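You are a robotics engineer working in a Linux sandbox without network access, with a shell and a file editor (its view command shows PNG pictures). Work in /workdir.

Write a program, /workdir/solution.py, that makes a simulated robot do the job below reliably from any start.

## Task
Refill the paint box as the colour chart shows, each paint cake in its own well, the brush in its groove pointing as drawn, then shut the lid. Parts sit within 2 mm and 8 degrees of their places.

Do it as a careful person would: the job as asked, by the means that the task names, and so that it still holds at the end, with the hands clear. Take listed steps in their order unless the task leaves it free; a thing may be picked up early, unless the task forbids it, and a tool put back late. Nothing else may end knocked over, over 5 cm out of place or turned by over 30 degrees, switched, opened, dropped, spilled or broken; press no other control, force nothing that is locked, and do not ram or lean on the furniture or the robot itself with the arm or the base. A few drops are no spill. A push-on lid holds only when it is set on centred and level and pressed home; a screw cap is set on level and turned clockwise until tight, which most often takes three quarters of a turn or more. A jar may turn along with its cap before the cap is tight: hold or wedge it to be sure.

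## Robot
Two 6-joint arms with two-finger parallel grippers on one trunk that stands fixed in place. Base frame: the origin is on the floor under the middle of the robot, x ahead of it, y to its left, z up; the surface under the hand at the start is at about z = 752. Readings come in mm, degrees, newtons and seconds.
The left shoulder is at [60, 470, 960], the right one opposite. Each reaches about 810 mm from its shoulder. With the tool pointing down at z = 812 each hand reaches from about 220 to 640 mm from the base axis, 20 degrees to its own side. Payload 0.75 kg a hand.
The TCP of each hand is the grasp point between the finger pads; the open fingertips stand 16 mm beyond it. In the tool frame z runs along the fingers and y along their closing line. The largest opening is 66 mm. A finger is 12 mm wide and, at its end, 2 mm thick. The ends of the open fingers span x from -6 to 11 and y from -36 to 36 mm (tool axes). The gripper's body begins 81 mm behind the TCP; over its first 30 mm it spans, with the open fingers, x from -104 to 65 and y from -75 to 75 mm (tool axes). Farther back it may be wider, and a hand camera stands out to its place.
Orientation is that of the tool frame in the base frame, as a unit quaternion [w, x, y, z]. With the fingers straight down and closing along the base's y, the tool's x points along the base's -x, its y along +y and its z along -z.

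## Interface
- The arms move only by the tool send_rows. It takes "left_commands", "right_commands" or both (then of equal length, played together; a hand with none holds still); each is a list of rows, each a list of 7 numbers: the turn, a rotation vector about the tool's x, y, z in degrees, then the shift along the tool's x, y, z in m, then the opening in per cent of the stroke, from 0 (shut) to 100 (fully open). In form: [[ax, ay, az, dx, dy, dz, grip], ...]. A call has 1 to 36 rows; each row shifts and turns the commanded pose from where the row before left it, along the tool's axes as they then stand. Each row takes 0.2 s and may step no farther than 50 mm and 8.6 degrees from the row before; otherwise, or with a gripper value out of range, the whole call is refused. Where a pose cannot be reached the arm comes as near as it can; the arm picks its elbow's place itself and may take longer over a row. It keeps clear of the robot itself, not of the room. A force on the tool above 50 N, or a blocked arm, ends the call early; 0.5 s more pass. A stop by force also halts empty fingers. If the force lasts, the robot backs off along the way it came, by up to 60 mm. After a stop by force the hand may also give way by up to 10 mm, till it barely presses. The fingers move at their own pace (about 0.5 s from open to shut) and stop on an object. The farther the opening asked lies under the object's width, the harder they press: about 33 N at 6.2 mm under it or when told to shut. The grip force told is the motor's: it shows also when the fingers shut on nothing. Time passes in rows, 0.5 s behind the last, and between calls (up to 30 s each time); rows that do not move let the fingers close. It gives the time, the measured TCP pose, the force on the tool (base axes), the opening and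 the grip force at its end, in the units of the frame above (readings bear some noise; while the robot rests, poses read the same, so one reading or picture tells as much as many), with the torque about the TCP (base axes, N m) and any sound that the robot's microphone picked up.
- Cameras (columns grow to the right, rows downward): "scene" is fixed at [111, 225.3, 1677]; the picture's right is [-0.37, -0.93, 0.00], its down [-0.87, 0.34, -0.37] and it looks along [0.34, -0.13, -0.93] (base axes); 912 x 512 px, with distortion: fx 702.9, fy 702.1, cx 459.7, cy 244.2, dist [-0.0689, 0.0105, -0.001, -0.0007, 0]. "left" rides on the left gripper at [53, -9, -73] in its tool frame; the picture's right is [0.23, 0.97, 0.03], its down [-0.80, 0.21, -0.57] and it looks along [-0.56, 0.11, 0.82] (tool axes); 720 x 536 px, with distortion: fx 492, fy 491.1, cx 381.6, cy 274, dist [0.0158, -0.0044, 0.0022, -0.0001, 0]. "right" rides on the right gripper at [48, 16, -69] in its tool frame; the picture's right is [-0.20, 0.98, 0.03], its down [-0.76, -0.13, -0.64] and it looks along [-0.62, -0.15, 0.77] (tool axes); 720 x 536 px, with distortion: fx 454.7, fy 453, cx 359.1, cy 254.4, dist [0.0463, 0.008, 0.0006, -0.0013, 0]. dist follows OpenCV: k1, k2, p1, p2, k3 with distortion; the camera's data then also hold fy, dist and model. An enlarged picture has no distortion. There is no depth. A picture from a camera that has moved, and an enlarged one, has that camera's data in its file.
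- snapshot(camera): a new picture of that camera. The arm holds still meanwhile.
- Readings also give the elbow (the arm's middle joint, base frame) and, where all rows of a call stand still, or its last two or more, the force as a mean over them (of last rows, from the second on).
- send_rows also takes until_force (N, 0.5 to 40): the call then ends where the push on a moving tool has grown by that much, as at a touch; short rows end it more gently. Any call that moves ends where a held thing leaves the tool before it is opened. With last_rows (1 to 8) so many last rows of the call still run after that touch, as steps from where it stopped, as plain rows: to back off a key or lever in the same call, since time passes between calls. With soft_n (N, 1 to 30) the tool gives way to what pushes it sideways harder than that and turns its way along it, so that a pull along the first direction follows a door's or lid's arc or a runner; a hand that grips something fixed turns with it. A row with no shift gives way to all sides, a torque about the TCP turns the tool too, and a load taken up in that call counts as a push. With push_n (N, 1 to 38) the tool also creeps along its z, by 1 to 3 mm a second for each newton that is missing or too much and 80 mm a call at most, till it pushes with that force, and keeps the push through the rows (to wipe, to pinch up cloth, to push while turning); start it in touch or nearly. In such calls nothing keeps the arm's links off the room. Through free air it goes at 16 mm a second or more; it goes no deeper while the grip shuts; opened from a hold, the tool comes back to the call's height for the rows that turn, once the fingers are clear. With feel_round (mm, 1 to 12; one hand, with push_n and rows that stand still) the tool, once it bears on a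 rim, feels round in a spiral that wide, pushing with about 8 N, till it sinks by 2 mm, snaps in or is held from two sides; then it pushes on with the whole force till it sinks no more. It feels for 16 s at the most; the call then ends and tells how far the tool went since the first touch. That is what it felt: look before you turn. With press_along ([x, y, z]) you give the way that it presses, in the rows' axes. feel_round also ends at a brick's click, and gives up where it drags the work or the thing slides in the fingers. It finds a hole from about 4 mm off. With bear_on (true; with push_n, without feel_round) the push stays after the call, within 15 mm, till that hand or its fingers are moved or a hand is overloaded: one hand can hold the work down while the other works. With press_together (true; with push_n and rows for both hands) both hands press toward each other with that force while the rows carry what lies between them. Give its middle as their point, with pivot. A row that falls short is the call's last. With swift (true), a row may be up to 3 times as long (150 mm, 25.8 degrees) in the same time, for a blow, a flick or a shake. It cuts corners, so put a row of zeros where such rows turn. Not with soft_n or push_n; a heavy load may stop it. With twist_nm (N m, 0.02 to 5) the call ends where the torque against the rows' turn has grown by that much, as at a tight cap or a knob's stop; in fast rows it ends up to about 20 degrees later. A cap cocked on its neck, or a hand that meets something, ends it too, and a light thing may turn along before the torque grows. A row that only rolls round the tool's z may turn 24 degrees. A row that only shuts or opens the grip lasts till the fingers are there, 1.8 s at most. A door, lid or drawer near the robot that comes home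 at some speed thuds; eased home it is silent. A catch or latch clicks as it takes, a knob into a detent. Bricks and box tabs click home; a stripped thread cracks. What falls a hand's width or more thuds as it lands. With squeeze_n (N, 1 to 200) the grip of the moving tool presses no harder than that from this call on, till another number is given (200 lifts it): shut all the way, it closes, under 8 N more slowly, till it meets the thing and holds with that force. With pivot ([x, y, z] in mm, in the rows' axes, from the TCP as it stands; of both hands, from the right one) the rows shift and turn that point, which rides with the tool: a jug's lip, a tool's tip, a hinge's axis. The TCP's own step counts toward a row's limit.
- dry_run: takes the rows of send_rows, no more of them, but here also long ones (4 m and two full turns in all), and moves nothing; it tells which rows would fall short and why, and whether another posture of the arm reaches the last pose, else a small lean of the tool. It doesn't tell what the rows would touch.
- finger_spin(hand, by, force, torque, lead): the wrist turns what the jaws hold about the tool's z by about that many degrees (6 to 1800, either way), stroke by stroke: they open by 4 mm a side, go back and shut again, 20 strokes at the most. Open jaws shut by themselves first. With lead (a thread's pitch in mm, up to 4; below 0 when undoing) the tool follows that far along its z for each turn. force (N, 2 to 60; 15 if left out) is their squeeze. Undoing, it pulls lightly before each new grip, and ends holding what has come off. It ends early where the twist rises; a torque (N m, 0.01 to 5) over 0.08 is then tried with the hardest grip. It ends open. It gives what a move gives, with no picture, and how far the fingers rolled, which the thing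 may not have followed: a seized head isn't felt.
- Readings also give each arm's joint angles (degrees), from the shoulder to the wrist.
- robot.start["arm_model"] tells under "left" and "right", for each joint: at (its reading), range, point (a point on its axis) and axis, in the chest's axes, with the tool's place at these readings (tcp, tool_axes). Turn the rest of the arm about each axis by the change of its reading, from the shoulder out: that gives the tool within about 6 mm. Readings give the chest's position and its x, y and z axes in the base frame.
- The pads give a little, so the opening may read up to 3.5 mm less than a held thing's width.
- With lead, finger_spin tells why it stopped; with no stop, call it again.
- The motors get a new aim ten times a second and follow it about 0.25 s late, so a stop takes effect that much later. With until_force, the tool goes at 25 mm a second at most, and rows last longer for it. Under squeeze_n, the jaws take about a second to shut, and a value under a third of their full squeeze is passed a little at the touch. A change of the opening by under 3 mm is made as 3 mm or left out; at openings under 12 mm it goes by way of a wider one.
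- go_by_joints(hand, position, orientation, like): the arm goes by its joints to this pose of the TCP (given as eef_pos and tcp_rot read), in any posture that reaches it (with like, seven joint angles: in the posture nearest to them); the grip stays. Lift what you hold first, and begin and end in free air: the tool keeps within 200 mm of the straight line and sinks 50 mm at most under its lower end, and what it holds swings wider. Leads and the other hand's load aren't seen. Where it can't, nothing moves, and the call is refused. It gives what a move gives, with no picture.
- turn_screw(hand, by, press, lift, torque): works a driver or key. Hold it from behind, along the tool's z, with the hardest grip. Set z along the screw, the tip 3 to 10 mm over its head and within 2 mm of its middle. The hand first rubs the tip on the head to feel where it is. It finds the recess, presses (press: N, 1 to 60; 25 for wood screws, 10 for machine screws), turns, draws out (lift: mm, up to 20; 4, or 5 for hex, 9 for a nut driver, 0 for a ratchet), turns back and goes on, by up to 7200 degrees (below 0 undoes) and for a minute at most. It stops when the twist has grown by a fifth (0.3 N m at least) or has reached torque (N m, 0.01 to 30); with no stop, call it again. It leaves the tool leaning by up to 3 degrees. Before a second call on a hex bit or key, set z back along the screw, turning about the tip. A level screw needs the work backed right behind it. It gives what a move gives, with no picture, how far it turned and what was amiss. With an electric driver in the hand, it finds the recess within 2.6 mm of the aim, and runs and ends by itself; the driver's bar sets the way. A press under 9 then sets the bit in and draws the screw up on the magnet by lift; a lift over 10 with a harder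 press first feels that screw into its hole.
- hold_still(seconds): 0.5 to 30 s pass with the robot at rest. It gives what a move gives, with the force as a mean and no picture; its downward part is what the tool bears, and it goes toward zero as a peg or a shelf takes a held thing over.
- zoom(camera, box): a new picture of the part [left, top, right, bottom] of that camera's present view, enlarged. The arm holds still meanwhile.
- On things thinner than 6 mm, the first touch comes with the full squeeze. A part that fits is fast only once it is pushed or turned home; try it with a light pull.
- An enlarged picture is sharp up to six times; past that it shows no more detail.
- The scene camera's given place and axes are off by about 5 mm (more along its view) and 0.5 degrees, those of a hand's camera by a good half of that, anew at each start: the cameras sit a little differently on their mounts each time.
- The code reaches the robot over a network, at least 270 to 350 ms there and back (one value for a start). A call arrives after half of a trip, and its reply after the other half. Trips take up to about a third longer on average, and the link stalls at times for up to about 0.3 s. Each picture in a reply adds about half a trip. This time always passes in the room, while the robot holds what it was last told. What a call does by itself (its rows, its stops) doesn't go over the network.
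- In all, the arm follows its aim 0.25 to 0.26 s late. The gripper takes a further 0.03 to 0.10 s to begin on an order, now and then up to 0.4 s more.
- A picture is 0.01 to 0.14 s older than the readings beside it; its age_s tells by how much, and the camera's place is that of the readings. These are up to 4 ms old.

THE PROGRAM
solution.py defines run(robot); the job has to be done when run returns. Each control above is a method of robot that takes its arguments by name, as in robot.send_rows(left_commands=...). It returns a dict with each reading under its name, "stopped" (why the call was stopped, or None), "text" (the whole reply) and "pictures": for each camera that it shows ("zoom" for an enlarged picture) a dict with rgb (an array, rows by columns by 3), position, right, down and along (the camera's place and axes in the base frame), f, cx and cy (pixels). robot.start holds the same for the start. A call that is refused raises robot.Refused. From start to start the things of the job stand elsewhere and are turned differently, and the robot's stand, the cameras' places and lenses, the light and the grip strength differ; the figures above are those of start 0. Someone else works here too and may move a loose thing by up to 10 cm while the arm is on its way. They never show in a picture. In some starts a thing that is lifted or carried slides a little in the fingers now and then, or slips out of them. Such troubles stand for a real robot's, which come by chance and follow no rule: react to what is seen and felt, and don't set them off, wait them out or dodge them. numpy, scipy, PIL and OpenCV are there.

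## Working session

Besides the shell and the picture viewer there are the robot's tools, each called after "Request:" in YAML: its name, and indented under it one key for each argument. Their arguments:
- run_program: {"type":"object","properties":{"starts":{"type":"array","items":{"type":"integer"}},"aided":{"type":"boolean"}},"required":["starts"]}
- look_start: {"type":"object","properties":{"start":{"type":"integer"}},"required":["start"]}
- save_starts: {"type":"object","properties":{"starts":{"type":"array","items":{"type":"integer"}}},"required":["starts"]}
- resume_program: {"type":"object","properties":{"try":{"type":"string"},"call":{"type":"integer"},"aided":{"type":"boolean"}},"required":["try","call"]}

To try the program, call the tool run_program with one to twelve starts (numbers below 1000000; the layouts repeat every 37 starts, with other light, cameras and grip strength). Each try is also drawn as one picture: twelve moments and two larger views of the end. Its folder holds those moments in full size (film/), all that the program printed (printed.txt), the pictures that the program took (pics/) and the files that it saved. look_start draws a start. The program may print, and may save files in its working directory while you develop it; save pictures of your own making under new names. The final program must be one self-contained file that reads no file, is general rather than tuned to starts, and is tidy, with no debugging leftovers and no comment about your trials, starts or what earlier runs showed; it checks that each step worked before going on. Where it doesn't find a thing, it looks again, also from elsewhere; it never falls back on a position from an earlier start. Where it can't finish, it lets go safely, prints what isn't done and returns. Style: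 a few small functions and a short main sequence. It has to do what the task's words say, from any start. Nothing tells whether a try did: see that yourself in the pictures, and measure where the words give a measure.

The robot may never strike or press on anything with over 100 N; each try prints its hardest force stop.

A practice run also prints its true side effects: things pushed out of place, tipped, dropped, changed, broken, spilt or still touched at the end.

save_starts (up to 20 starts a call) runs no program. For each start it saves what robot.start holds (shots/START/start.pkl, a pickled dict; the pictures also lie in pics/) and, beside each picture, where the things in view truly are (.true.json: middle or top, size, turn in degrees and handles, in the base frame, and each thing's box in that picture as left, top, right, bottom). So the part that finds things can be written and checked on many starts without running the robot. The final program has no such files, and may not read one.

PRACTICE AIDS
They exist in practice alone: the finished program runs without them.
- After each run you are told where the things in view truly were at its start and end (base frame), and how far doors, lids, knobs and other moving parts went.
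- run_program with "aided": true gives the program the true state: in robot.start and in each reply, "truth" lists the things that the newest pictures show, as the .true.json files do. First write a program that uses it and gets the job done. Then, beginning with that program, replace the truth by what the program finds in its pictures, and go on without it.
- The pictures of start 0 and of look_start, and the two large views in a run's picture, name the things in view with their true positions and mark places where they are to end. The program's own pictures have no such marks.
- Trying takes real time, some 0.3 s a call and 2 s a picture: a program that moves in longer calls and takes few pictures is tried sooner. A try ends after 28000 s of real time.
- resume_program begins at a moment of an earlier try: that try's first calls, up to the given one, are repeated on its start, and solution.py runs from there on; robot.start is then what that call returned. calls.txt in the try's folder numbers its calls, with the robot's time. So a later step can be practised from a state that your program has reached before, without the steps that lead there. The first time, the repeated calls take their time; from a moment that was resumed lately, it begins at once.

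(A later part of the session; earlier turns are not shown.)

```bash
cd /workdir; ls; wc -l src/*.py dev/*.py; cat src/base.py
```

```text
ba0.pkl
dev
mont.py
obs.pkl
pics
runs
shots
solution.py
src
start0
t1.py
t10.py
t11.py
t11b.py
t12.py
t13.py
t14.py
t15.py
t16.py
t17.py
t18.py
t19.py
t2.py
t20.py
t21.py
t22.py
t23.py
t24.py
t25.py
t25b.py
t26.py
t27.py
t28.py
t29.py
t3.py
t30.py
t31.py
t32.py
t33.py
t34.py
t35.py
t4.py
t5.py
t6.py
t7.py
t8.py
t9.py
tab.py
v
  406 src/base.py
  136 src/job.py
  168 src/look.py
  198 src/plan.py
  322 src/see.py
   39 dev/boxfit.py
   22 dev/cam.py
    8 dev/crop.py
   22 dev/dbg.py
   26 dev/drv_full021.py
    4 dev/ed.py
   20 dev/events.py
   20 dev/h.py
   56 dev/kin.py
    9 dev/plot.py
   55 dev/rec.py
   33 dev/run.py
   57 dev/vis.py
   34 dev/vis2.py
 1635 total
import collections
import copy
import functools
import itertools

import cv2
import numpy as np
from numpy import radians as rad
from numpy.linalg import inv, norm
from scipy.ndimage import gaussian_filter1d
from scipy.optimize import linear_sum_assignment
from scipy.spatial.transform import Rotation

# ---------------------------------------------------------------- geometry

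X, Y, Z = np.eye(3)
from dbg import note, show


def shift(x=0.0, y=0.0, z=0.0):
    pose = np.eye(4)
    pose[:3, 3] = x, y, z
    return pose


def turn(vector):
    pose = np.eye(4)
    pose[:3, :3] = cv2.Rodrigues(np.asarray(vector, float))[0]
    return pose


def motion(vector):
    """The pose for a rotation vector followed by three shifts."""
    return shift(*vector[3:6]) @ turn(vector[:3])


def rotation_of(pose):
    return Rotation.from_matrix(pose[:3, :3]).as_rotvec()


def error_of(pose):
    """Three shifts and three turns in degrees."""
    return np.r_[pose[:3, 3], np.degrees(rotation_of(pose))]


def heading(pose):
    return np.arctan2(pose[1, 0], pose[0, 0])


def levelled(pose):
    return shift(*pose[:3, 3]) @ turn(Z * heading(pose))


def apply(pose, points):
    return np.asarray(points) @ pose[:3, :3].T + pose[:3, 3]


def unit(vectors):
    return vectors / (norm(vectors, axis=-1, keepdims=True) + 1e-12)


def wrap(angle, period=2 * np.pi):
    return (angle + period / 2) % period - period / 2


def grid(*axes):
    return np.array(list(itertools.product(*axes)), float)


def rectangle(x, y, width, height, z=0.0):
    """Four sides, anticlockwise."""
    corners = [(x + i * width / 2, y + j * height / 2, z) for i, j in ((-1, -1), (1, -1), (1, 1), (-1, 1))]
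    return list(zip(corners, corners[1:] + corners[:1]))


def edges_of(segments, spacing, trim):
    """Rows of a point and a direction, spread along line segments."""
    rows = []
    for a, b in np.array(segments, float):
        length, way = norm(b - a), unit(b - a)
        count = max(2, int((length - 2 * trim) / spacing) + 1)
        rows += [np.r_[a + way * t, way] for t in np.linspace(trim, length - trim, count)]
    return np.array(rows)


class Block:
    """A cuboid between two corners given in the frame of a pose."""

    def __init__(self, pose, low, high):
        self.corners = apply(pose, grid(*zip(low, high)))
        self.to_middle, self.half = shift(*-np.add(low, high) / 2) @ inv(pose), np.subtract(high, low) / 2

    def distances(self, points):
        beyond = abs(apply(self.to_middle, points)) - self.half
        return norm(np.maximum(beyond, 0), axis=-1) + np.minimum(beyond.max(-1), 0)


def clearance(blocks, points):
    return min([block.distances(points).min() for block in blocks], default=np.inf)


def robust_fit(misses, x, spread, widths):
    """Gauss-Newton steps that discount misses beyond each width in turn; x is expected within its spread of 0."""
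    for width in widths:
        miss = misses(x)
        slopes = np.stack([(misses(x + step) - miss) / 1e-4 for step in np.eye(len(x)) * 1e-4], 1)
        weighted = slopes.T / (4 * (width**2 + miss**2))
        x = x - np.linalg.solve(weighted @ slopes + np.diag(1 / spread**2), weighted @ miss + x / spread**2)
    return x


# ---------------------------------------------------------------- the robot

UPPER_ARM, FOREARM, HAND, ELBOW_BEND = 305.85, 300.0, 199.75, rad(11.227)
SAG, FRICTION = rad([0, 0.70, 0.55, 0, 0.08, 0]), rad([0.33, 0.47, 0.50, 0.04, 0.05, 0.30])
OPEN, STRETCH = 66.0, 602.0
PLATFORM = Block(np.eye(4), (-400, -700, 700), (176, 700, 842))
FINGERTIP = np.array([2.8, 0.0, 16.0])
# Cross sections of a finger: z, then the limits in x and in y (y from the finger's inner tip).
FINGER = [(16, (-2.1, 7.74), (-0.08, 1.96)), (-20, (-15.0, 15.0), (3.5, 17.7)), (-50, (-25.5, 25), (6, 29))]


class Trouble(Exception):
    """A step did not work out."""


def finger_sections(opening, side):
    return [(grid(xs, ys, [z]) + Y * opening / 2) * [1, side, 1] for z, xs, ys in FINGER]


class Arm:
    """One arm. Its poses are true ones: the readings corrected by the calibrated joint offsets."""

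    def __init__(self, robot, side):
        self.robot, self.side = robot, side
        self.sign = 1 if side == "left" else -1
        self.shoulder = np.array([60.0, 470.0 * self.sign, 959.95])
        self.offset = np.zeros(6)
        self.trim = np.zeros((3, 6))
        self.opening = OPEN
        self.aim = None
        self.floor = 0.0
        self.white = np.full(3, 170.0)
        self.load = np.zeros((0, 3))
        self.read(robot.start)
        self.given_mount = inv(self.forward(self.joints)) @ camera_pose(robot.start["pictures"][side])
        self.mount = self.given_mount

    def forward(self, q):
        swing = turn(Z * q[0])
        elbow = self.shoulder + (swing @ turn(Y * (q[1] + ELBOW_BEND)))[:3, 2] * UPPER_ARM
        wrist = shift(*elbow) @ swing @ turn(Y * (q[1] + q[2])) @ shift(z=FOREARM)
        return wrist @ turn(Z * q[3]) @ turn(Y * q[4]) @ turn(Z * q[5]) @ shift(z=HAND)

    def reach(self, pose):
        return apply(pose, -Z * HAND) - self.shoulder

    def solve(self, pose):
        w = self.reach(pose)
        bend = np.arccos(np.clip((w @ w - UPPER_ARM**2 - FOREARM**2) / (2 * UPPER_ARM * FOREARM), -1, 1))
        lift = np.arctan2(norm(w[:2]), w[2]) - np.arctan2(FOREARM * np.sin(bend), UPPER_ARM + FOREARM * np.cos(bend))
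        swing = np.arctan2(w[1], w[0])
        r = (turn(Z * swing) @ turn(Y * (lift + bend))).T @ pose
        return np.array([swing, lift - ELBOW_BEND, bend + ELBOW_BEND, np.arctan2(r[1, 2], r[0, 2]),
                         np.arccos(np.clip(r[2, 2], -1, 1)), np.arctan2(r[2, 1], -r[2, 0])])

    def read(self, reply):
        self.reply = reply
        mirror = np.array([-self.sign, 1, 1, -self.sign, 1, -self.sign])
        q = rad(np.delete(reply[self.side + "_joint angles"], 2)) * mirror
        # The tool's position is read more finely than the angles.
        slopes = np.array([(self.forward(q + step) - self.forward(q))[:3, 3] / 1e-4 for step in np.eye(6) * 1e-4]).T
        self.joints = q + np.linalg.pinv(slopes) @ (reply[self.side + "_eef_pos"] - self.forward(q)[:3, 3])
        self.width = float(reply[self.side + "_grip_width"])

    @property
    def pose(self):
        return self.forward(self.joints + self.offset)

    def lead(self, q, way):
        """How far the aim must lead joints that move this way (-1, 0 or 1 each), against sag and friction."""
        elbow_load = np.sin(q[1] + q[2])
        load = np.array([1, np.sin(q[1] + ELBOW_BEND) + elbow_load, elbow_load, 1, 1, 1])
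        return (FRICTION * way - SAG) * load + self.trim[way + 1, range(6)]

    def anchor(self):
        """Give the arm an absolute aim, from which rows can be counted."""
        aim = self.forward(self.joints + self.lead(self.joints, np.zeros(6, int)))
        quaternion = np.roll(Rotation.from_matrix(aim[:3, :3]).as_quat(), 1)
        self.read(self.robot.go_by_joints(hand=self.side, position=aim[:3, 3].tolist(), orientation=quaternion.tolist(),
                                          like=[float(a) for a in self.reply[self.side + "_joint angles"]]))
        self.aim = aim

    def send(self, steps, **options):
        rows = [np.r_[np.degrees(rotation_of(step)), step[:3, 3] / 1000, np.clip(self.opening / OPEN * 100, 0, 100)].tolist()
                for step in steps]
        for first in range(0, len(rows), 36):
            self.read(self.robot.send_rows(**{self.side + "_commands": rows[first:first + 36]}, **options))
            if self.reply["stopped"]:
                self.aim = None
                raise Trouble(f"the {self.side} arm was stopped: {self.reply['stopped']}")

    def within_reach(self, pose):
        """The pose, drawn level towards the shoulder if the arm is too short for it."""
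        reach = self.reach(pose)
        return shift(*-max(0, norm(reach[:2]) - np.sqrt(STRETCH**2 - reach[2] ** 2)) * unit(reach[:2])) @ pose

    def between(self, a, b, part):
        """Joints on the straight way between two poses; the wrist rolls evenly and within its range."""
        roll = self.solve(a)[5] * (1 - part) + self.solve(b)[5] * part
        pose = a * (1 - part) + b * part
        pose[:3, 2] = unit(pose[:3, 2])
        return np.r_[self.solve(self.within_reach(pose))[:5], roll]

    def leg(self, a, b, speed):
        """Joints for each row from pose a to pose b, slowing down at the end."""
        parts = np.linspace(0, 1, 9)
        poses = [self.forward(self.between(a, b, part)) for part in parts]
        steps = [inv(p) @ q for p, q in zip(poses, poses[1:])]
        rows = np.cumsum([0] + [max(norm(s[:3, 3]) / 38, norm(rotation_of(s)) / rad(6.3)) / speed for s in steps])
        to_go = np.r_[0, 0.04, 0.15, 0.4, np.arange(1, rows[-1])]
        return [self.between(a, b, np.interp(rows[-1] - d, rows, parts)) for d in to_go[::-1] if d <= rows[-1]]

    def drive(self, path):
        """Follow true joint angles, aiming ahead of them by the sag and the friction."""
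        if self.aim is None:
            self.anchor()
        path = np.array(path) - self.offset
        last, way, steps = self.joints, np.zeros(6, int), []
        for q in path:
            moved = abs(q - last) > rad(0.04)
            way, last = np.where(moved, np.sign(q - last), way).astype(int), np.where(moved, q, last)
            steps.append(inv(self.aim) @ self.forward(q + self.lead(q, way)))
            self.aim = self.aim @ steps[-1]
        self.send(steps)
        if abs(path[-1] - self.joints).max() > rad(0.9):
            note("   re-anchor", np.degrees(path[-1] - self.joints))
            self.aim = None
        else:
            self.trim[way + 1, range(6)] += 0.12 * abs(way) * np.clip(path[-1] - self.joints, -rad(0.3), rad(0.3))

    def move(self, *poses, speed=1.0):
        stops = [self.pose, *poses]
        self.drive([q for a, b in zip(stops, stops[1:]) for q in self.leg(a, b, speed)])

    def settle(self, goal, frame, play):
        """Move to a pose, and again while a frame that rides with the tool is off by more than the play."""
        beyond = np.zeros(3)
        for _ in range(7):
            before = self.pose
            self.move(shift(*beyond) @ goal, speed=0.4)
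            miss = error_of(inv(goal @ frame) @ self.pose @ frame)
            note("   settle", miss)
            if (abs(miss[:3]) < play).all():
                return
            rest = (goal - self.pose)[:3, 3]
            stuck = norm((self.pose - before)[:3, 3]) < 0.6 * norm(rest)
            beyond = np.clip(beyond + (0.5 if stuck else 0.15) * rest, -2.5, 2.5)

    def press(self, force=2.5, **options):
        """Creep straight down until the hand bears on something with this force, above the joints' friction."""
        for _ in range(3):
            height = self.pose[2, 3]
            self.send([np.eye(4)] * 6, push_n=force, press_along=(-self.forward(self.joints)[2, :3]).tolist(), **options)
            self.aim = None
            note("   press", height - self.pose[2, 3], np.array(self.reply[self.side + "_ft_force"]), self.width)
            if self.reply[self.side + "_ft_force"][2] > force + 2.5 or height - self.pose[2, 3] < 0.3:
                return

    def grip(self, opening, **options):
        self.opening = opening
        self.send([np.eye(4)] * 2, **options)

    def lift(self, height):
        self.move(shift(z=height) @ self.pose, speed=0.5)

    def fingertips(self):
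        return apply(self.pose, np.vstack([finger_sections(self.width, side)[0] for side in (1, -1)]))

    def look(self):
        return Picture(self, self.robot.snapshot(camera=self.side)["pictures"][self.side])


# ---------------------------------------------------------------- pictures

def camera_pose(data):
    axes = Rotation.from_matrix(np.c_[data["right"], data["down"], data["along"]])
    return motion(np.r_[axes.as_rotvec(), data["position"]])


def smooth(image, sigma):
    """Gaussian blur that passes over hidden (NaN) pixels and keeps them hidden."""
    seen = np.isfinite(image).astype(np.float32)
    return cv2.GaussianBlur(np.nan_to_num(image), (0, 0), sigma) / (cv2.GaussianBlur(seen, (0, 0), sigma) + 1e-6) + 0 * image


class Picture:
    """An undistorted hand camera picture. What the fingers hide reads as NaN."""

    def __init__(self, arm, data):
        self.arm, self.width = arm, arm.width
        self.joints = arm.solve(camera_pose(data) @ inv(arm.given_mount))
        self.f = data["f"]
        self.lens = np.array([[data["f"], 0, data["cx"]], [0, data.get("fy", data["f"]), data["cy"]], [0, 0, 1.0]])
        maps = cv2.initUndistortRectifyMap(self.lens, np.array(data.get("dist", np.zeros(5)), float), None, self.lens,
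                                           data["rgb"].shape[1::-1], cv2.CV_32FC1)
        self.rgb = cv2.remap(data["rgb"], *maps, cv2.INTER_CUBIC, borderMode=cv2.BORDER_REPLICATE)
        self.hide_fingers()
        if len(arm.load):
            self.hide(apply(inv(arm.mount), arm.load))

    @property
    def tool(self):
        return self.arm.forward(self.joints + self.arm.offset)

    @property
    def pose(self):
        return self.tool @ self.arm.mount

    def pixels(self, points):
        """Where points of the camera's frame lie in the picture."""
        return (points / np.maximum(points[..., 2:], 1e-3)) @ self.lens[:2].T

    def hide(self, points, margin=5):
        hull = cv2.convexHull(np.clip(self.pixels(points), -9999, 9999).round().astype(np.int32))
        cv2.fillConvexPoly(self.hidden, hull, 1)
        cv2.polylines(self.hidden, [hull], True, 1, margin)
        self.cache = {}

    def hide_fingers(self):
        self.hidden = np.zeros(self.rgb.shape[:2], np.uint8)
        for side in (1, -1):
            sections = apply(inv(self.arm.mount), finger_sections(self.width, side))
            for pair in zip(sections, sections[1:]):
                self.hide(np.vstack(pair))

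    def image(self, blur):
        if blur not in self.cache:
            self.cache[blur] = cv2.GaussianBlur(self.rgb.astype(np.float32), (0, 0), blur)
            self.cache[blur][self.hidden > 0] = np.nan
        return self.cache[blur]

    def at(self, pixels, blur=0.7):
        where = np.clip(pixels, -9, 9999).astype(np.float32).reshape(-1, pixels.shape[-2], 2)
        colours = cv2.remap(self.image(blur), where, None, cv2.INTER_LINEAR, borderValue=(np.nan,) * 3)
        return colours.reshape(*pixels.shape[:-1], 3)

    def colours(self, pose, points, blur=1.5):
        return self.at(self.pixels(apply(inv(self.pose) @ pose, points)), blur)

    def flat(self, plane, size, step):
        """The x-y plane of a pose seen square on, with its origin in the middle."""
        w, h = int(size[0] / step), int(size[1] / step)
        to_camera = (inv(self.pose) @ plane)[:3, [0, 1, 3]] @ [[step, 0, step * (1 - w) / 2], [0, step, step * (1 - h) / 2], [0, 0, 1]]
        flat = cv2.warpPerspective(self.image(0.7 if step < 2 else 1.5), self.lens @ to_camera, (w, h),
                                   flags=cv2.INTER_LINEAR | cv2.WARP_INVERSE_MAP, borderValue=(np.nan,) * 3)
        flat[np.add.outer(np.arange(h) * to_camera[2, 1], np.arange(w) * to_camera[2, 0]) + to_camera[2, 2] < 20] = np.nan
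        return flat

    def find_edges(self, view, edges, reach, signed):
        """Search across each model edge for the steepest step (from dark on its left to light, if signed)."""
        points = apply(view, edges[:, :3])
        start = self.pixels(points)
        across = unit(self.pixels(apply(view, edges[:, :3] + 0.1 * edges[:, 3:])) - start)[:, ::-1] * [-1, 1]
        span = np.maximum(reach * self.f / np.maximum(points[:, 2], 20), 2.5)
        offsets = np.linspace(-1, 1, 31) * span[:, None]
        profile = self.at(start[:, None] + across[:, None] * offsets[..., None], 0.7 if np.median(span) < 12 else 1.5)
        slope = np.gradient(profile, axis=1) / (span[:, None, None] / 15)
        slope = slope.mean(2) if signed else np.sqrt((slope**2).mean(2))
        seen = np.isfinite(slope).all(1)
        slope = gaussian_filter1d(np.nan_to_num(slope), np.clip(8 / np.median(span), 0.6, 3), axis=1)
        peak = slope.argmax(1)
        found = seen & (peak > 0) & (peak < 30) & (slope.max(1) > 2)
        rows, peak = np.arange(len(peak)), np.clip(peak, 1, 29)
        a, b, c = slope[rows, peak - 1], slope[rows, peak], slope[rows, peak + 1]
        offset = offsets[rows, peak] + span / 15 * np.clip((a - c) / (2 * (a - 2 * b + c) - 1e-9), -1, 1)
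        return start + across * offset[:, None], across, seen, found

    def slide(self, pose, edges, moves, gap=0.5):
        """Of small moves (rows of a rotation vector and shifts), the one that lays the edges on the most colour steps."""
        view = inv(self.pose) @ pose
        start = self.pixels(apply(view, edges[:, :3]))
        across = unit(self.pixels(apply(view, edges[:, :3] + 0.1 * edges[:, 3:])) - start)[:, ::-1] * [-1, 1]
        across *= max(1, gap * self.f / max(view[2, 3], 20))
        points = edges[:, :3] @ Rotation.from_rotvec(-moves[:, :3]).as_matrix() + moves[:, None, 3:]
        pixels = self.pixels(apply(view, points))
        steps = norm(self.at(pixels + across) - self.at(pixels - across), axis=2)
        return pose @ motion(moves[np.nan_to_num(steps / (steps + 15), nan=0.4).sum(1).argmax()])

    def fit(self, pose, edges, reaches, freedom=(10, 10, 10, 50, 50, 50), signed=True, tolerance=0.7):
        """Fit a model's edges to the picture; freedom is how far it may turn (degrees) and shift.

        Returns the pose and the shares of the edges that match and that are in view but do not.
        """
        view, change = inv(self.pose) @ pose, np.zeros(6)
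        spread = np.r_[rad(freedom[:3]), freedom[3:]]
        scale = self.f / max(np.median(apply(view, edges[:, :3])[:, 2]), 20)
        for reach in reaches:
            pixels, across, seen, found = self.find_edges(view @ motion(change), edges, reach, signed)

            def misses(change):
                return ((self.pixels(apply(view @ motion(change), edges[found, :3])) - pixels[found]) * across[found]).sum(1)

            change = robust_fit(misses, change, spread, np.maximum(0.35, reach * scale * np.array([0.3, 0.2, 0.15, 0.1, 0.1])))
        matched = (abs(misses(change)) < tolerance).sum() / len(edges)
        return pose @ motion(change), matched, seen.mean() - matched
```

```bash
cd /workdir; cat src/see.py
```

```text
from base import *
import warnings
warnings.filterwarnings('ignore', category=RuntimeWarning)

# ---------------------------------------------------------------- the things

# The box, at a well pitch of 20: x runs along the rows, y towards the hinge, z up from the tray.
WELLS = np.array([(20.0 * (column - 2.5), y) for y in (15.9, -15.9) for column in range(6)])
WELL = (13.38, 29.8)
TRAY_HEIGHT = 15.0
SHELL = ((-71.5, -50, -15), (71.5, 42, 3))
HINGE = np.array([0, 41.3, 2.3])
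LID = [((-71, 0, -6), (71, 90.4, 2)), ((-13, 87, 0), (13, 91.5, 6))]
STAINS = np.array([(45, 43, 42), (42, 37, 7), (44, 32, 29), (38, 22, 25), (25, 26, 33), (11, 22, 33),
                   (17, 31, 14), (11, 18, 16), (40, 37, 30), (40, 34, 32), (34, 33, 32), (28, 28, 29)]) / 100
WELL_EDGES = edges_of([side for well in WELLS for side in rectangle(*well, *WELL)], 2.5, 2.5)
CAKE, CAKE_ROUNDING = np.array([11.55, 27.0, 7.4]), 1.0
# The brush: x points to its tip. Handle, ferrule and hairs as (from x, to x), with the radius at each end.
BRUSH = [((-40.85, 2.3), (-0.7, 2.65)), ((-0.7, 2.65), (28.2, 1.7)), ((28.2, 1.7), (36.0, 1.4))]
GROOVE = np.array([-0.8, -37.55])
STEP = 1.5
# The chart: x to the right, y up the sheet, from its middle.
SWATCHES = np.array([(62.2 * (column - 2.5), y) for y in (44.9, -48.0) for column in range(6)])
SWATCH = (37.55, 66.4)
CHART_LEAN, CHART_HEIGHT, DRAWN_BRUSH = rad(60.4), 135.3, -122.5
CHART_EDGES = np.r_[edges_of([side for swatch in SWATCHES for side in rectangle(*swatch, *SWATCH)], 7, 5),
                    edges_of(rectangle(0, -25, 387, 228)[1::2], 6, 12)]
FINGER_OUTLINE = np.array([[(14.97, 17.66, -20), (7.74, 1.96, 16)], [(7.74, -0.08, 16), (-2.1, -0.08, 16)],
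                           [(-2.1, -0.08, 16), (-16.73, 3.96, -25)]])


def contrast(image, sigma):
    """How much lighter or darker than its surroundings each pixel is, from -1 to 1; 0 where hidden."""
    return np.nan_to_num(np.clip(4 * ((image + 5) / (smooth(image, sigma) + 5) - 1), -1, 1))


def pattern(places, size, colours, extent, step, angle=0.0):
    """The contrast picture of coloured rectangles on white, within an extent, turned by an angle."""
    half = (abs(turn(Z * angle)[:2, :2]) @ extent / step / 2).astype(int)
    xy = np.dstack(np.meshgrid(*[np.arange(-h, h + 1) * step for h in half])) @ turn(Z * angle)[:2, :2]
    image = np.ones((*xy.shape[:2], 3), np.float32)
    for place, colour in zip(places, colours):
        image += np.clip((np.array(size) / 2 - abs(xy - place)) / step + 0.5, 0, 1).prod(2)[..., None] * (colour - 1)
    inside = (abs(xy) <= np.array(extent) / 2).all(2)
    image[~inside] = np.nan
    image = contrast(200 * image, 4)
    image[inside] -= image[inside].mean(0)
    return image / abs(image).sum()


def best_match(image, template, step):
    scores = cv2.matchTemplate(image, template, cv2.TM_CCORR)
    _, score, _, place = cv2.minMaxLoc(scores)
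    return score, shift(*(place - (np.array(scores.shape[::-1]) - 1) / 2) * step)


def search_chart(picture):
    """The chart's pose in a picture and how well it fits, with no guess to start from."""
    template = pattern(SWATCHES, SWATCH, np.full((12, 3), 0.3), (380, 176), 5)
    matches = []
    for distance, facing in grid(range(420, 800, 28), rad([-108, -90, -72])):
        plane = shift(distance, 160, 885) @ turn(Z * facing) @ turn(X * CHART_LEAN)
        score, place = best_match(contrast(picture.flat(plane, (950, 380), 5), 4), template, 5)
        matches.append((score, plane @ place))
    fits = [picture.fit(pose, CHART_EDGES, (12, 8, 4, 2)) for _, pose in sorted(matches, key=lambda m: -m[0])[:2]]
    pose = max(fits, key=lambda f: f[1])[0]
    fits += [picture.fit(pose @ shift(x=side * 62.2), CHART_EDGES, (4, 2)) for side in (-1, 1)]
    return max(fits, key=lambda f: f[1] - f[2])


def search_box(scene, picture, around, size, angles):
    """How well the wells' pattern shows near a pose; then the fitted pose and its shares of matched and missed edges."""
    step = 2.5 * scene.scale
    image = contrast(picture.flat(around, size, step), 4)
    score, place, angle = max(((*best_match(image, pattern(WELLS, WELL, scene.well_colours, (130, 72), 2.5, angle), step), angle)
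                               for angle in rad(angles)), key=lambda match: match[0])
    edges, freedom = WELL_EDGES * scene.scale, (2, 2, 10, 50, 50, 50)
    pose = picture.fit(around @ place @ turn(Z * angle), edges, (4, 3, 2), freedom)[0]
    alike = [pose @ shift(x * scene.scale) @ turn(Z * flip) for x, flip in grid((0, -20, 20), (0, np.pi))]
    pose = min(alike, key=lambda box: box_mismatch(scene, picture, box))
    return box_mismatch(scene, picture, pose), *picture.fit(pose, edges, (2, 1), freedom)


def well_colours(scene, picture, box):
    """The colour in each well as a share of the tray's white; NaN where hidden."""
    inside = np.c_[WELLS, np.full(12, -1.5)][:, None] + grid((-3, 0, 3), range(-9, 10, 3), [0])
    walls = picture.colours(box, grid(range(-60, 61, 20), range(-24, 25, 6), [0]) * scene.scale, 0.7)
    return np.median(picture.colours(box, inside * scene.scale), axis=1) / np.nanpercentile(walls, 70, axis=0)


def box_mismatch(scene, picture, box):
    difference = np.sqrt(well_colours(scene, picture, box)) - np.sqrt(scene.well_colours)
    return np.nan_to_num(np.nanmean(norm(difference - 0.6 * difference.mean(1, keepdims=True), axis=1)), nan=1)


def oddness(scene, picture, plane, size, step):
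    """How each spot's colour differs from the table round it; a change of shade counts less than one of hue."""
    flat, eye = picture.flat(plane, size, step), (inv(plane) @ picture.pose)[:3, 3]
    for block in [PLATFORM, scene.chart_block(), scene.shell_block(), scene.lid_blocks()[0]]:
        rays = apply(inv(plane), block.corners) - eye
        covered = eye[:2] + rays[:, :2] * eye[2] / np.clip(-rays[:, 2:], 5, eye[2])
        hull = cv2.convexHull((covered / step + np.array(flat.shape[1::-1]) / 2).round().astype(np.int32))
        cv2.polylines(cv2.fillConvexPoly(flat, hull, (np.nan,) * 3), [hull], True, (np.nan,) * 3, 3)
    filled = np.nan_to_num(np.where(np.isnan(flat), np.nanmedian(flat[::4, ::4], axis=(0, 1)), flat))
    table = np.float32(cv2.medianBlur(filled.astype(np.uint8), int(25 / step) * 2 + 1))
    ratio = np.log((flat + 20) / (table + 20))
    matt = np.maximum((table / picture.arm.white).mean(2, keepdims=True), 0.45) ** -6
    return np.nan_to_num(ratio - 0.5 * ratio.mean(2, keepdims=True)), np.float32(matt * np.isfinite(flat[..., :1]))


def patch(middle, size, angle, half):
    """A filter that takes the mean over a rectangle, given in a frame turned by an angle."""
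    xy = np.dstack(np.meshgrid(*[np.arange(-half, half + 1) * STEP] * 2)) @ turn(Z * angle)[:2, :2]
    mask = np.clip((np.array(size) / 2 - abs(xy - middle)) / STEP + 0.5, 0, 1).prod(2)
    return np.float32(mask / mask.sum())


def cake_scores(odd, angle):
    """How much a cake's outline stands out where it does so least."""
    colour = unit(cv2.filter2D(odd, -1, patch((0, 0), (8, 23), angle, 9)))
    borders = [((2.5 * i, 6 * j), (11 * i, 6 * j), (4, 11)) for i in (-1, 1) for j in (-1, 1)]
    borders += [((0, 10 * j), (0, 19.5 * j), (8, 4)) for j in (-1, 1)]
    return np.min([(cv2.filter2D(odd, -1, patch(inner, size, angle, 15) - patch(outer, size, angle, 15)) * colour).sum(2)
                   for inner, outer, size in borders], axis=0)


def brush_scores(odd, angle):
    """How much a red handle and a golden ferrule stand out."""
    scores = []
    for x, length, hue in ((-21, 36, (0.8, -0.5, -0.3)), (13, 24, (0.45, 0.35, -0.8))):
        tint = odd @ np.float32(hue)
        sides = sum(patch((x, y), (length, 3), angle, 28) for y in (-7, 7)) / 2
        scores.append(cv2.filter2D(np.minimum(tint, 0.5), -1, patch((x, 0), (length, 3), angle, 28)) - cv2.filter2D(abs(tint), -1, sides))
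    return np.minimum(*scores) + 0.3 * sum(scores)


def spot(scene, pictures, plane, size, scorer, angles, count, radius=np.inf):
    """The places on a plane that look most like a thing, as (score, pose), the best first."""
    step = STEP * scene.scale
    odds, weights = map(np.array, zip(*[oddness(scene, picture, plane, size, step) for picture in pictures]))
    odd = (odds * weights).sum(0) / (weights.sum(0) + 1e-6)
    scores = np.array([scorer(odd, angle) for angle in angles])
    unrest = np.where(weights.sum(0)[..., 0] > 0, np.minimum(norm(odd, axis=2), 0.12), 0.12)
    best, places = scores.max(0) * (cv2.blur(1 - unrest / 0.12, (29, 29), borderType=cv2.BORDER_CONSTANT) / 0.55), []
    offsets = np.dstack(np.meshgrid(*[(np.arange(n) - (n - 1) / 2) * step for n in best.shape[::-1]]))
    best[norm(offsets, axis=2) > radius] = -1
    for _ in range(count):
        _, score, _, (x, y) = cv2.minMaxLoc(best)
        places.append((score, plane @ shift(*offsets[y, x]) @ turn(Z * angles[scores[:, y, x].argmax()])))
        cv2.circle(best, (x, y), 9, -1, -1)
    return places


def tone(colour):
    """A colour, as a share of white, on a scale where like distances look alike."""
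    logs = np.log(colour + 0.12)
    return logs - 0.7 * logs.mean(-1, keepdims=True)


class Cake:
    """A paint cake: x across it, y along it, z up. Its pose is None while its place is unknown."""

    angles, scores = rad(range(0, 180, 12)), staticmethod(cake_scores)
    ways_round, skews, bare = (0, 180), (0, -14, 14, -28, 28), 2.5
    play, slack = np.array([0.55, 0.7, 1.5]), np.array([1.3, 1.4])

    def __init__(self, scene, well):
        self.name, self.well, self.colour = f"paint cake {well + 1}", well, 1.1 * scene.palette[well]
        self.size = CAKE * scene.scale
        self.grips = [(0, self.size[1]), (90, self.size[0])]
        self.seat = shift(*WELLS[well] * scene.scale, self.size[2] / 2)
        self.pose, self.last_seen, self.done = None, None, False

    def edges(self, eye):
        """The edges of the rounded block that show from an eye in its own frame."""
        half, rows = self.size / 2 - CAKE_ROUNDING, []
        for axis, i, j in itertools.product(range(3), (-1, 1), (-1, 1)):
            outward, way = np.roll([0, i, j], axis), np.eye(3)[axis]
            faces = (eye * outward > half).sum()
            if faces:
                bulge = outward if faces == 2 else np.cross(way, eye - half * outward)
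                middle = half * outward + unit(bulge) * np.sign(bulge @ outward) * CAKE_ROUNDING
                rows.append(edges_of([(middle - half * way, middle + half * way)], 1.0 * faces, 0.7))
        return np.vstack(rows)

    def mismatch(self, picture, pose):
        top = grid((-0.2, 0, 0.2), np.linspace(-0.3, 0.3, 7), [0.5]) * self.size
        colour = np.nanmedian(picture.colours(pose, top), axis=0) / picture.arm.white
        return np.nan_to_num(norm(tone(colour) - tone(self.colour)), nan=1)


class Brush:
    """The brush: x points to its tip."""

    name, angles, scores = "the brush", rad(range(0, 360, 5)), staticmethod(brush_scores)
    ways_round, skews, bare = (0,), (0, -15, 15, -30, 30, -45, 45, -60, 60), 0.0
    play, slack = np.array([0.5, 0.7, 1.5]), np.array([0.7, 1.2])

    def __init__(self, scene, direction):
        self.scale, self.size = scene.scale, np.array([81, 5.3, 5.3]) * scene.scale
        self.grips = [(0, self.size[1]), (180, self.size[1])]
        self.seat = shift(*GROOVE * scene.scale, self.size[2] / 2) @ turn(Z * direction)
        self.pose, self.last_seen, self.done = None, None, False

    def edges(self, eye):
        side = unit(np.cross(X, eye))
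        front = np.cross(side, X)
        flanks = [[X * x + sign * radius * side for x, radius in piece] for piece in BRUSH[:2] for sign in (-1, 1)]
        rings = [[X * x + radius * (0.93 * front + sign * 0.5 * side) for sign in (-1, 1)] for x, radius in BRUSH[1]]
        return np.r_[edges_of(flanks, 1.5, 2), edges_of(rings, 0.3, 0)] * self.scale

    def mismatch(self, picture, pose):
        return 0.0


def outline(part, picture, pose):
    return part.edges((inv(pose) @ picture.pose)[:3, 3])


def stands_out(part, picture, pose):
    """How much a part's colour differs from that of most of its surroundings."""
    inside = np.nanmedian(picture.colours(pose, grid((-0.3, -0.2, -0.1), (-0.1, 0, 0.1), [0.5]) * part.size), axis=0)
    around = picture.colours(pose, edges_of(rectangle(0, 0, *part.size[:2] + 10), 3, 0)[:, :3])
    return np.nanpercentile(norm(np.log((around + 20) / (inside + 20)), axis=1), 25)


def fit_part(part, picture, pose, span, depth=1.0):
    """A part that lies level within a span of a pose: its fitted pose and its shares of matched and missed edges."""
    steps, turns = np.arange(-span, span + 0.1, 0.8), np.linspace(-4, 4, 5) / part.size.max()
    pose = picture.slide(pose, outline(part, picture, pose)[::2], grid([0], [0], turns, steps, steps, [0]))
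    freedom = (0.01, 0.01, 5, 5, 5, depth)
    return picture.fit(pose, outline(part, picture, pose), (1.3, 1.0, 0.8, 0.6), freedom, signed=False, tolerance=1.0)


def search_part(scene, part, picture, near):
    """The best fit of a part of this kind within a few centimetres of a pose."""
    window = (part.size.max() + 90,) * 2
    places = spot(scene, [picture], levelled(near), window, part.scores, part.angles, 2, 25)
    return max((fit_part(part, picture, pose, 11) for pose in [near] + [pose for _, pose in places]), key=lambda fit: fit[1])


def calibrate_mount(arm, pictures):
    """Place the hand camera by the outline of the open fingers against the pictures' mean."""
    sides = []
    for side in (1, -1):
        outline = (FINGER_OUTLINE + Y * pictures[0].width / 2) * [1, side, 1]
        sides += list(outline[:, ::side])
    mean = copy.copy(pictures[0])
    mean.rgb, mean.hidden, mean.cache = np.mean([p.rgb for p in pictures], 0), 0 * mean.hidden, {}
    tool, matched, _ = mean.fit(mean.tool, edges_of(sides, 1.2, 1.2), (8, 6, 4, 2, 1, 0.6), (0.3, 0.3, 0.3, 4, 4, 4))
    if matched > 0.7:
        arm.mount = inv(tool) @ mean.pose
    for picture in pictures:
        picture.hide_fingers()
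    return matched


def read_chart(scene, sightings):
    """Take each camera's white and the twelve colours from the chart; returns the angle at which the brush is drawn."""
    swatches = np.c_[SWATCHES, np.zeros(12)][:, None] + grid((-10, 0, 10), range(-12, 25, 6), [0])
    ends = np.array([grid(np.arange(40, 101, 10) * side, [DRAWN_BRUSH], [0]) for side in (-1, 1)])
    whites, colours, redness = {arm: [] for arm in scene.arms}, [], []
    for _, picture, view, _ in sightings:
        chart = picture.pose @ view
        white = np.nanmedian(picture.colours(chart, grid(np.arange(-2, 3) * 62.2, (-60, -40, 30, 60), [0])), axis=0)
        whites[picture.arm].append(white)
        colours.append(np.median(picture.colours(chart, swatches), axis=1) / white)
        redness.append(tone(picture.colours(chart, ends) / white) @ (1, -1, 0))
    for arm in scene.arms:
        arm.white = np.nanmedian(whites[arm], axis=0)
    scene.palette = np.nanmedian(colours, axis=0)
    left, right = (np.array(redness) > 0.6).sum((0, 2))
    if np.isnan(scene.palette).any() or left == right:
        raise Trouble("the colour chart could not be read")
    note("brush drawn", left, right)
    return np.pi if right > left else 0.0


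class Scene:
    """What is known about the table and the things on it."""

    def __init__(self, robot):
        self.arms = [Arm(robot, "left"), Arm(robot, "right")]
        self.chart = self.box = self.table = None
        self.scale, self.lid = 1.0, rad(122)
        self.busy = self.palette = None
        self.parts = []
        self.well_colours = STAINS.copy()

    def loose(self):
        return [part for part in self.parts if part.pose is not None and not part.done]

    def chart_block(self):
        return Block(self.chart, (-213, -158, -150), (213, 154, 3))

    def shell_block(self):
        return Block(self.box, *np.array(SHELL) * self.scale)

    def lid_frame(self, angle):
        """y runs from the hinge to the lid's free edge, z out of its inner face."""
        return self.box @ shift(*HINGE * self.scale) @ turn(X * (np.pi - angle))

    def lid_blocks(self):
        return [Block(self.lid_frame(self.lid), *np.array(limits) * self.scale) for limits in LID]

    def calibrate(self, sightings):
        """Fit the joint offsets, the poses of chart and box and the box's scale to all sightings of them."""
        corners = {"chart": grid((-150, 150), (-60, 60), [0]), "box": grid((-60, 60), (-40, 40), [0])}
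        chart, box = levelled(self.chart), np.eye(4) if self.box is None else levelled(self.box)
        spread = np.r_[rad([1.5, 1.5, 1.5, 3, 3, 3] * 2), [0.3, 60, 60, 60] * 2, rad(0.2), 0.05]

        def misses(x):
            self.arms[0].offset, self.arms[1].offset = x[:6], x[6:12]
            self.chart = chart @ motion(np.r_[0, 0, x[12:16]]) @ turn(X * (CHART_LEAN + x[20]))
            poses, sizes = {"chart": self.chart, "box": box @ motion(np.r_[0, 0, x[16:20]])}, {"chart": 1, "box": 1 + x[21]}
            self.box, self.scale = None if self.box is None else poses["box"], sizes["box"]
            return np.concatenate([(apply(picture.pose, apply(view, corners[kind]) * sizes[kind])
                                    - apply(poses[kind], corners[kind] * sizes[kind])).ravel() * matched
                                   for kind, picture, view, matched in sightings])

        start = np.r_[self.arms[0].offset, self.arms[1].offset, np.zeros(10)]
        return np.median(abs(misses(robust_fit(misses, start, spread, (5, 3, 2, 1, 0.5, 0.5, 0.4, 0.4)))))
```

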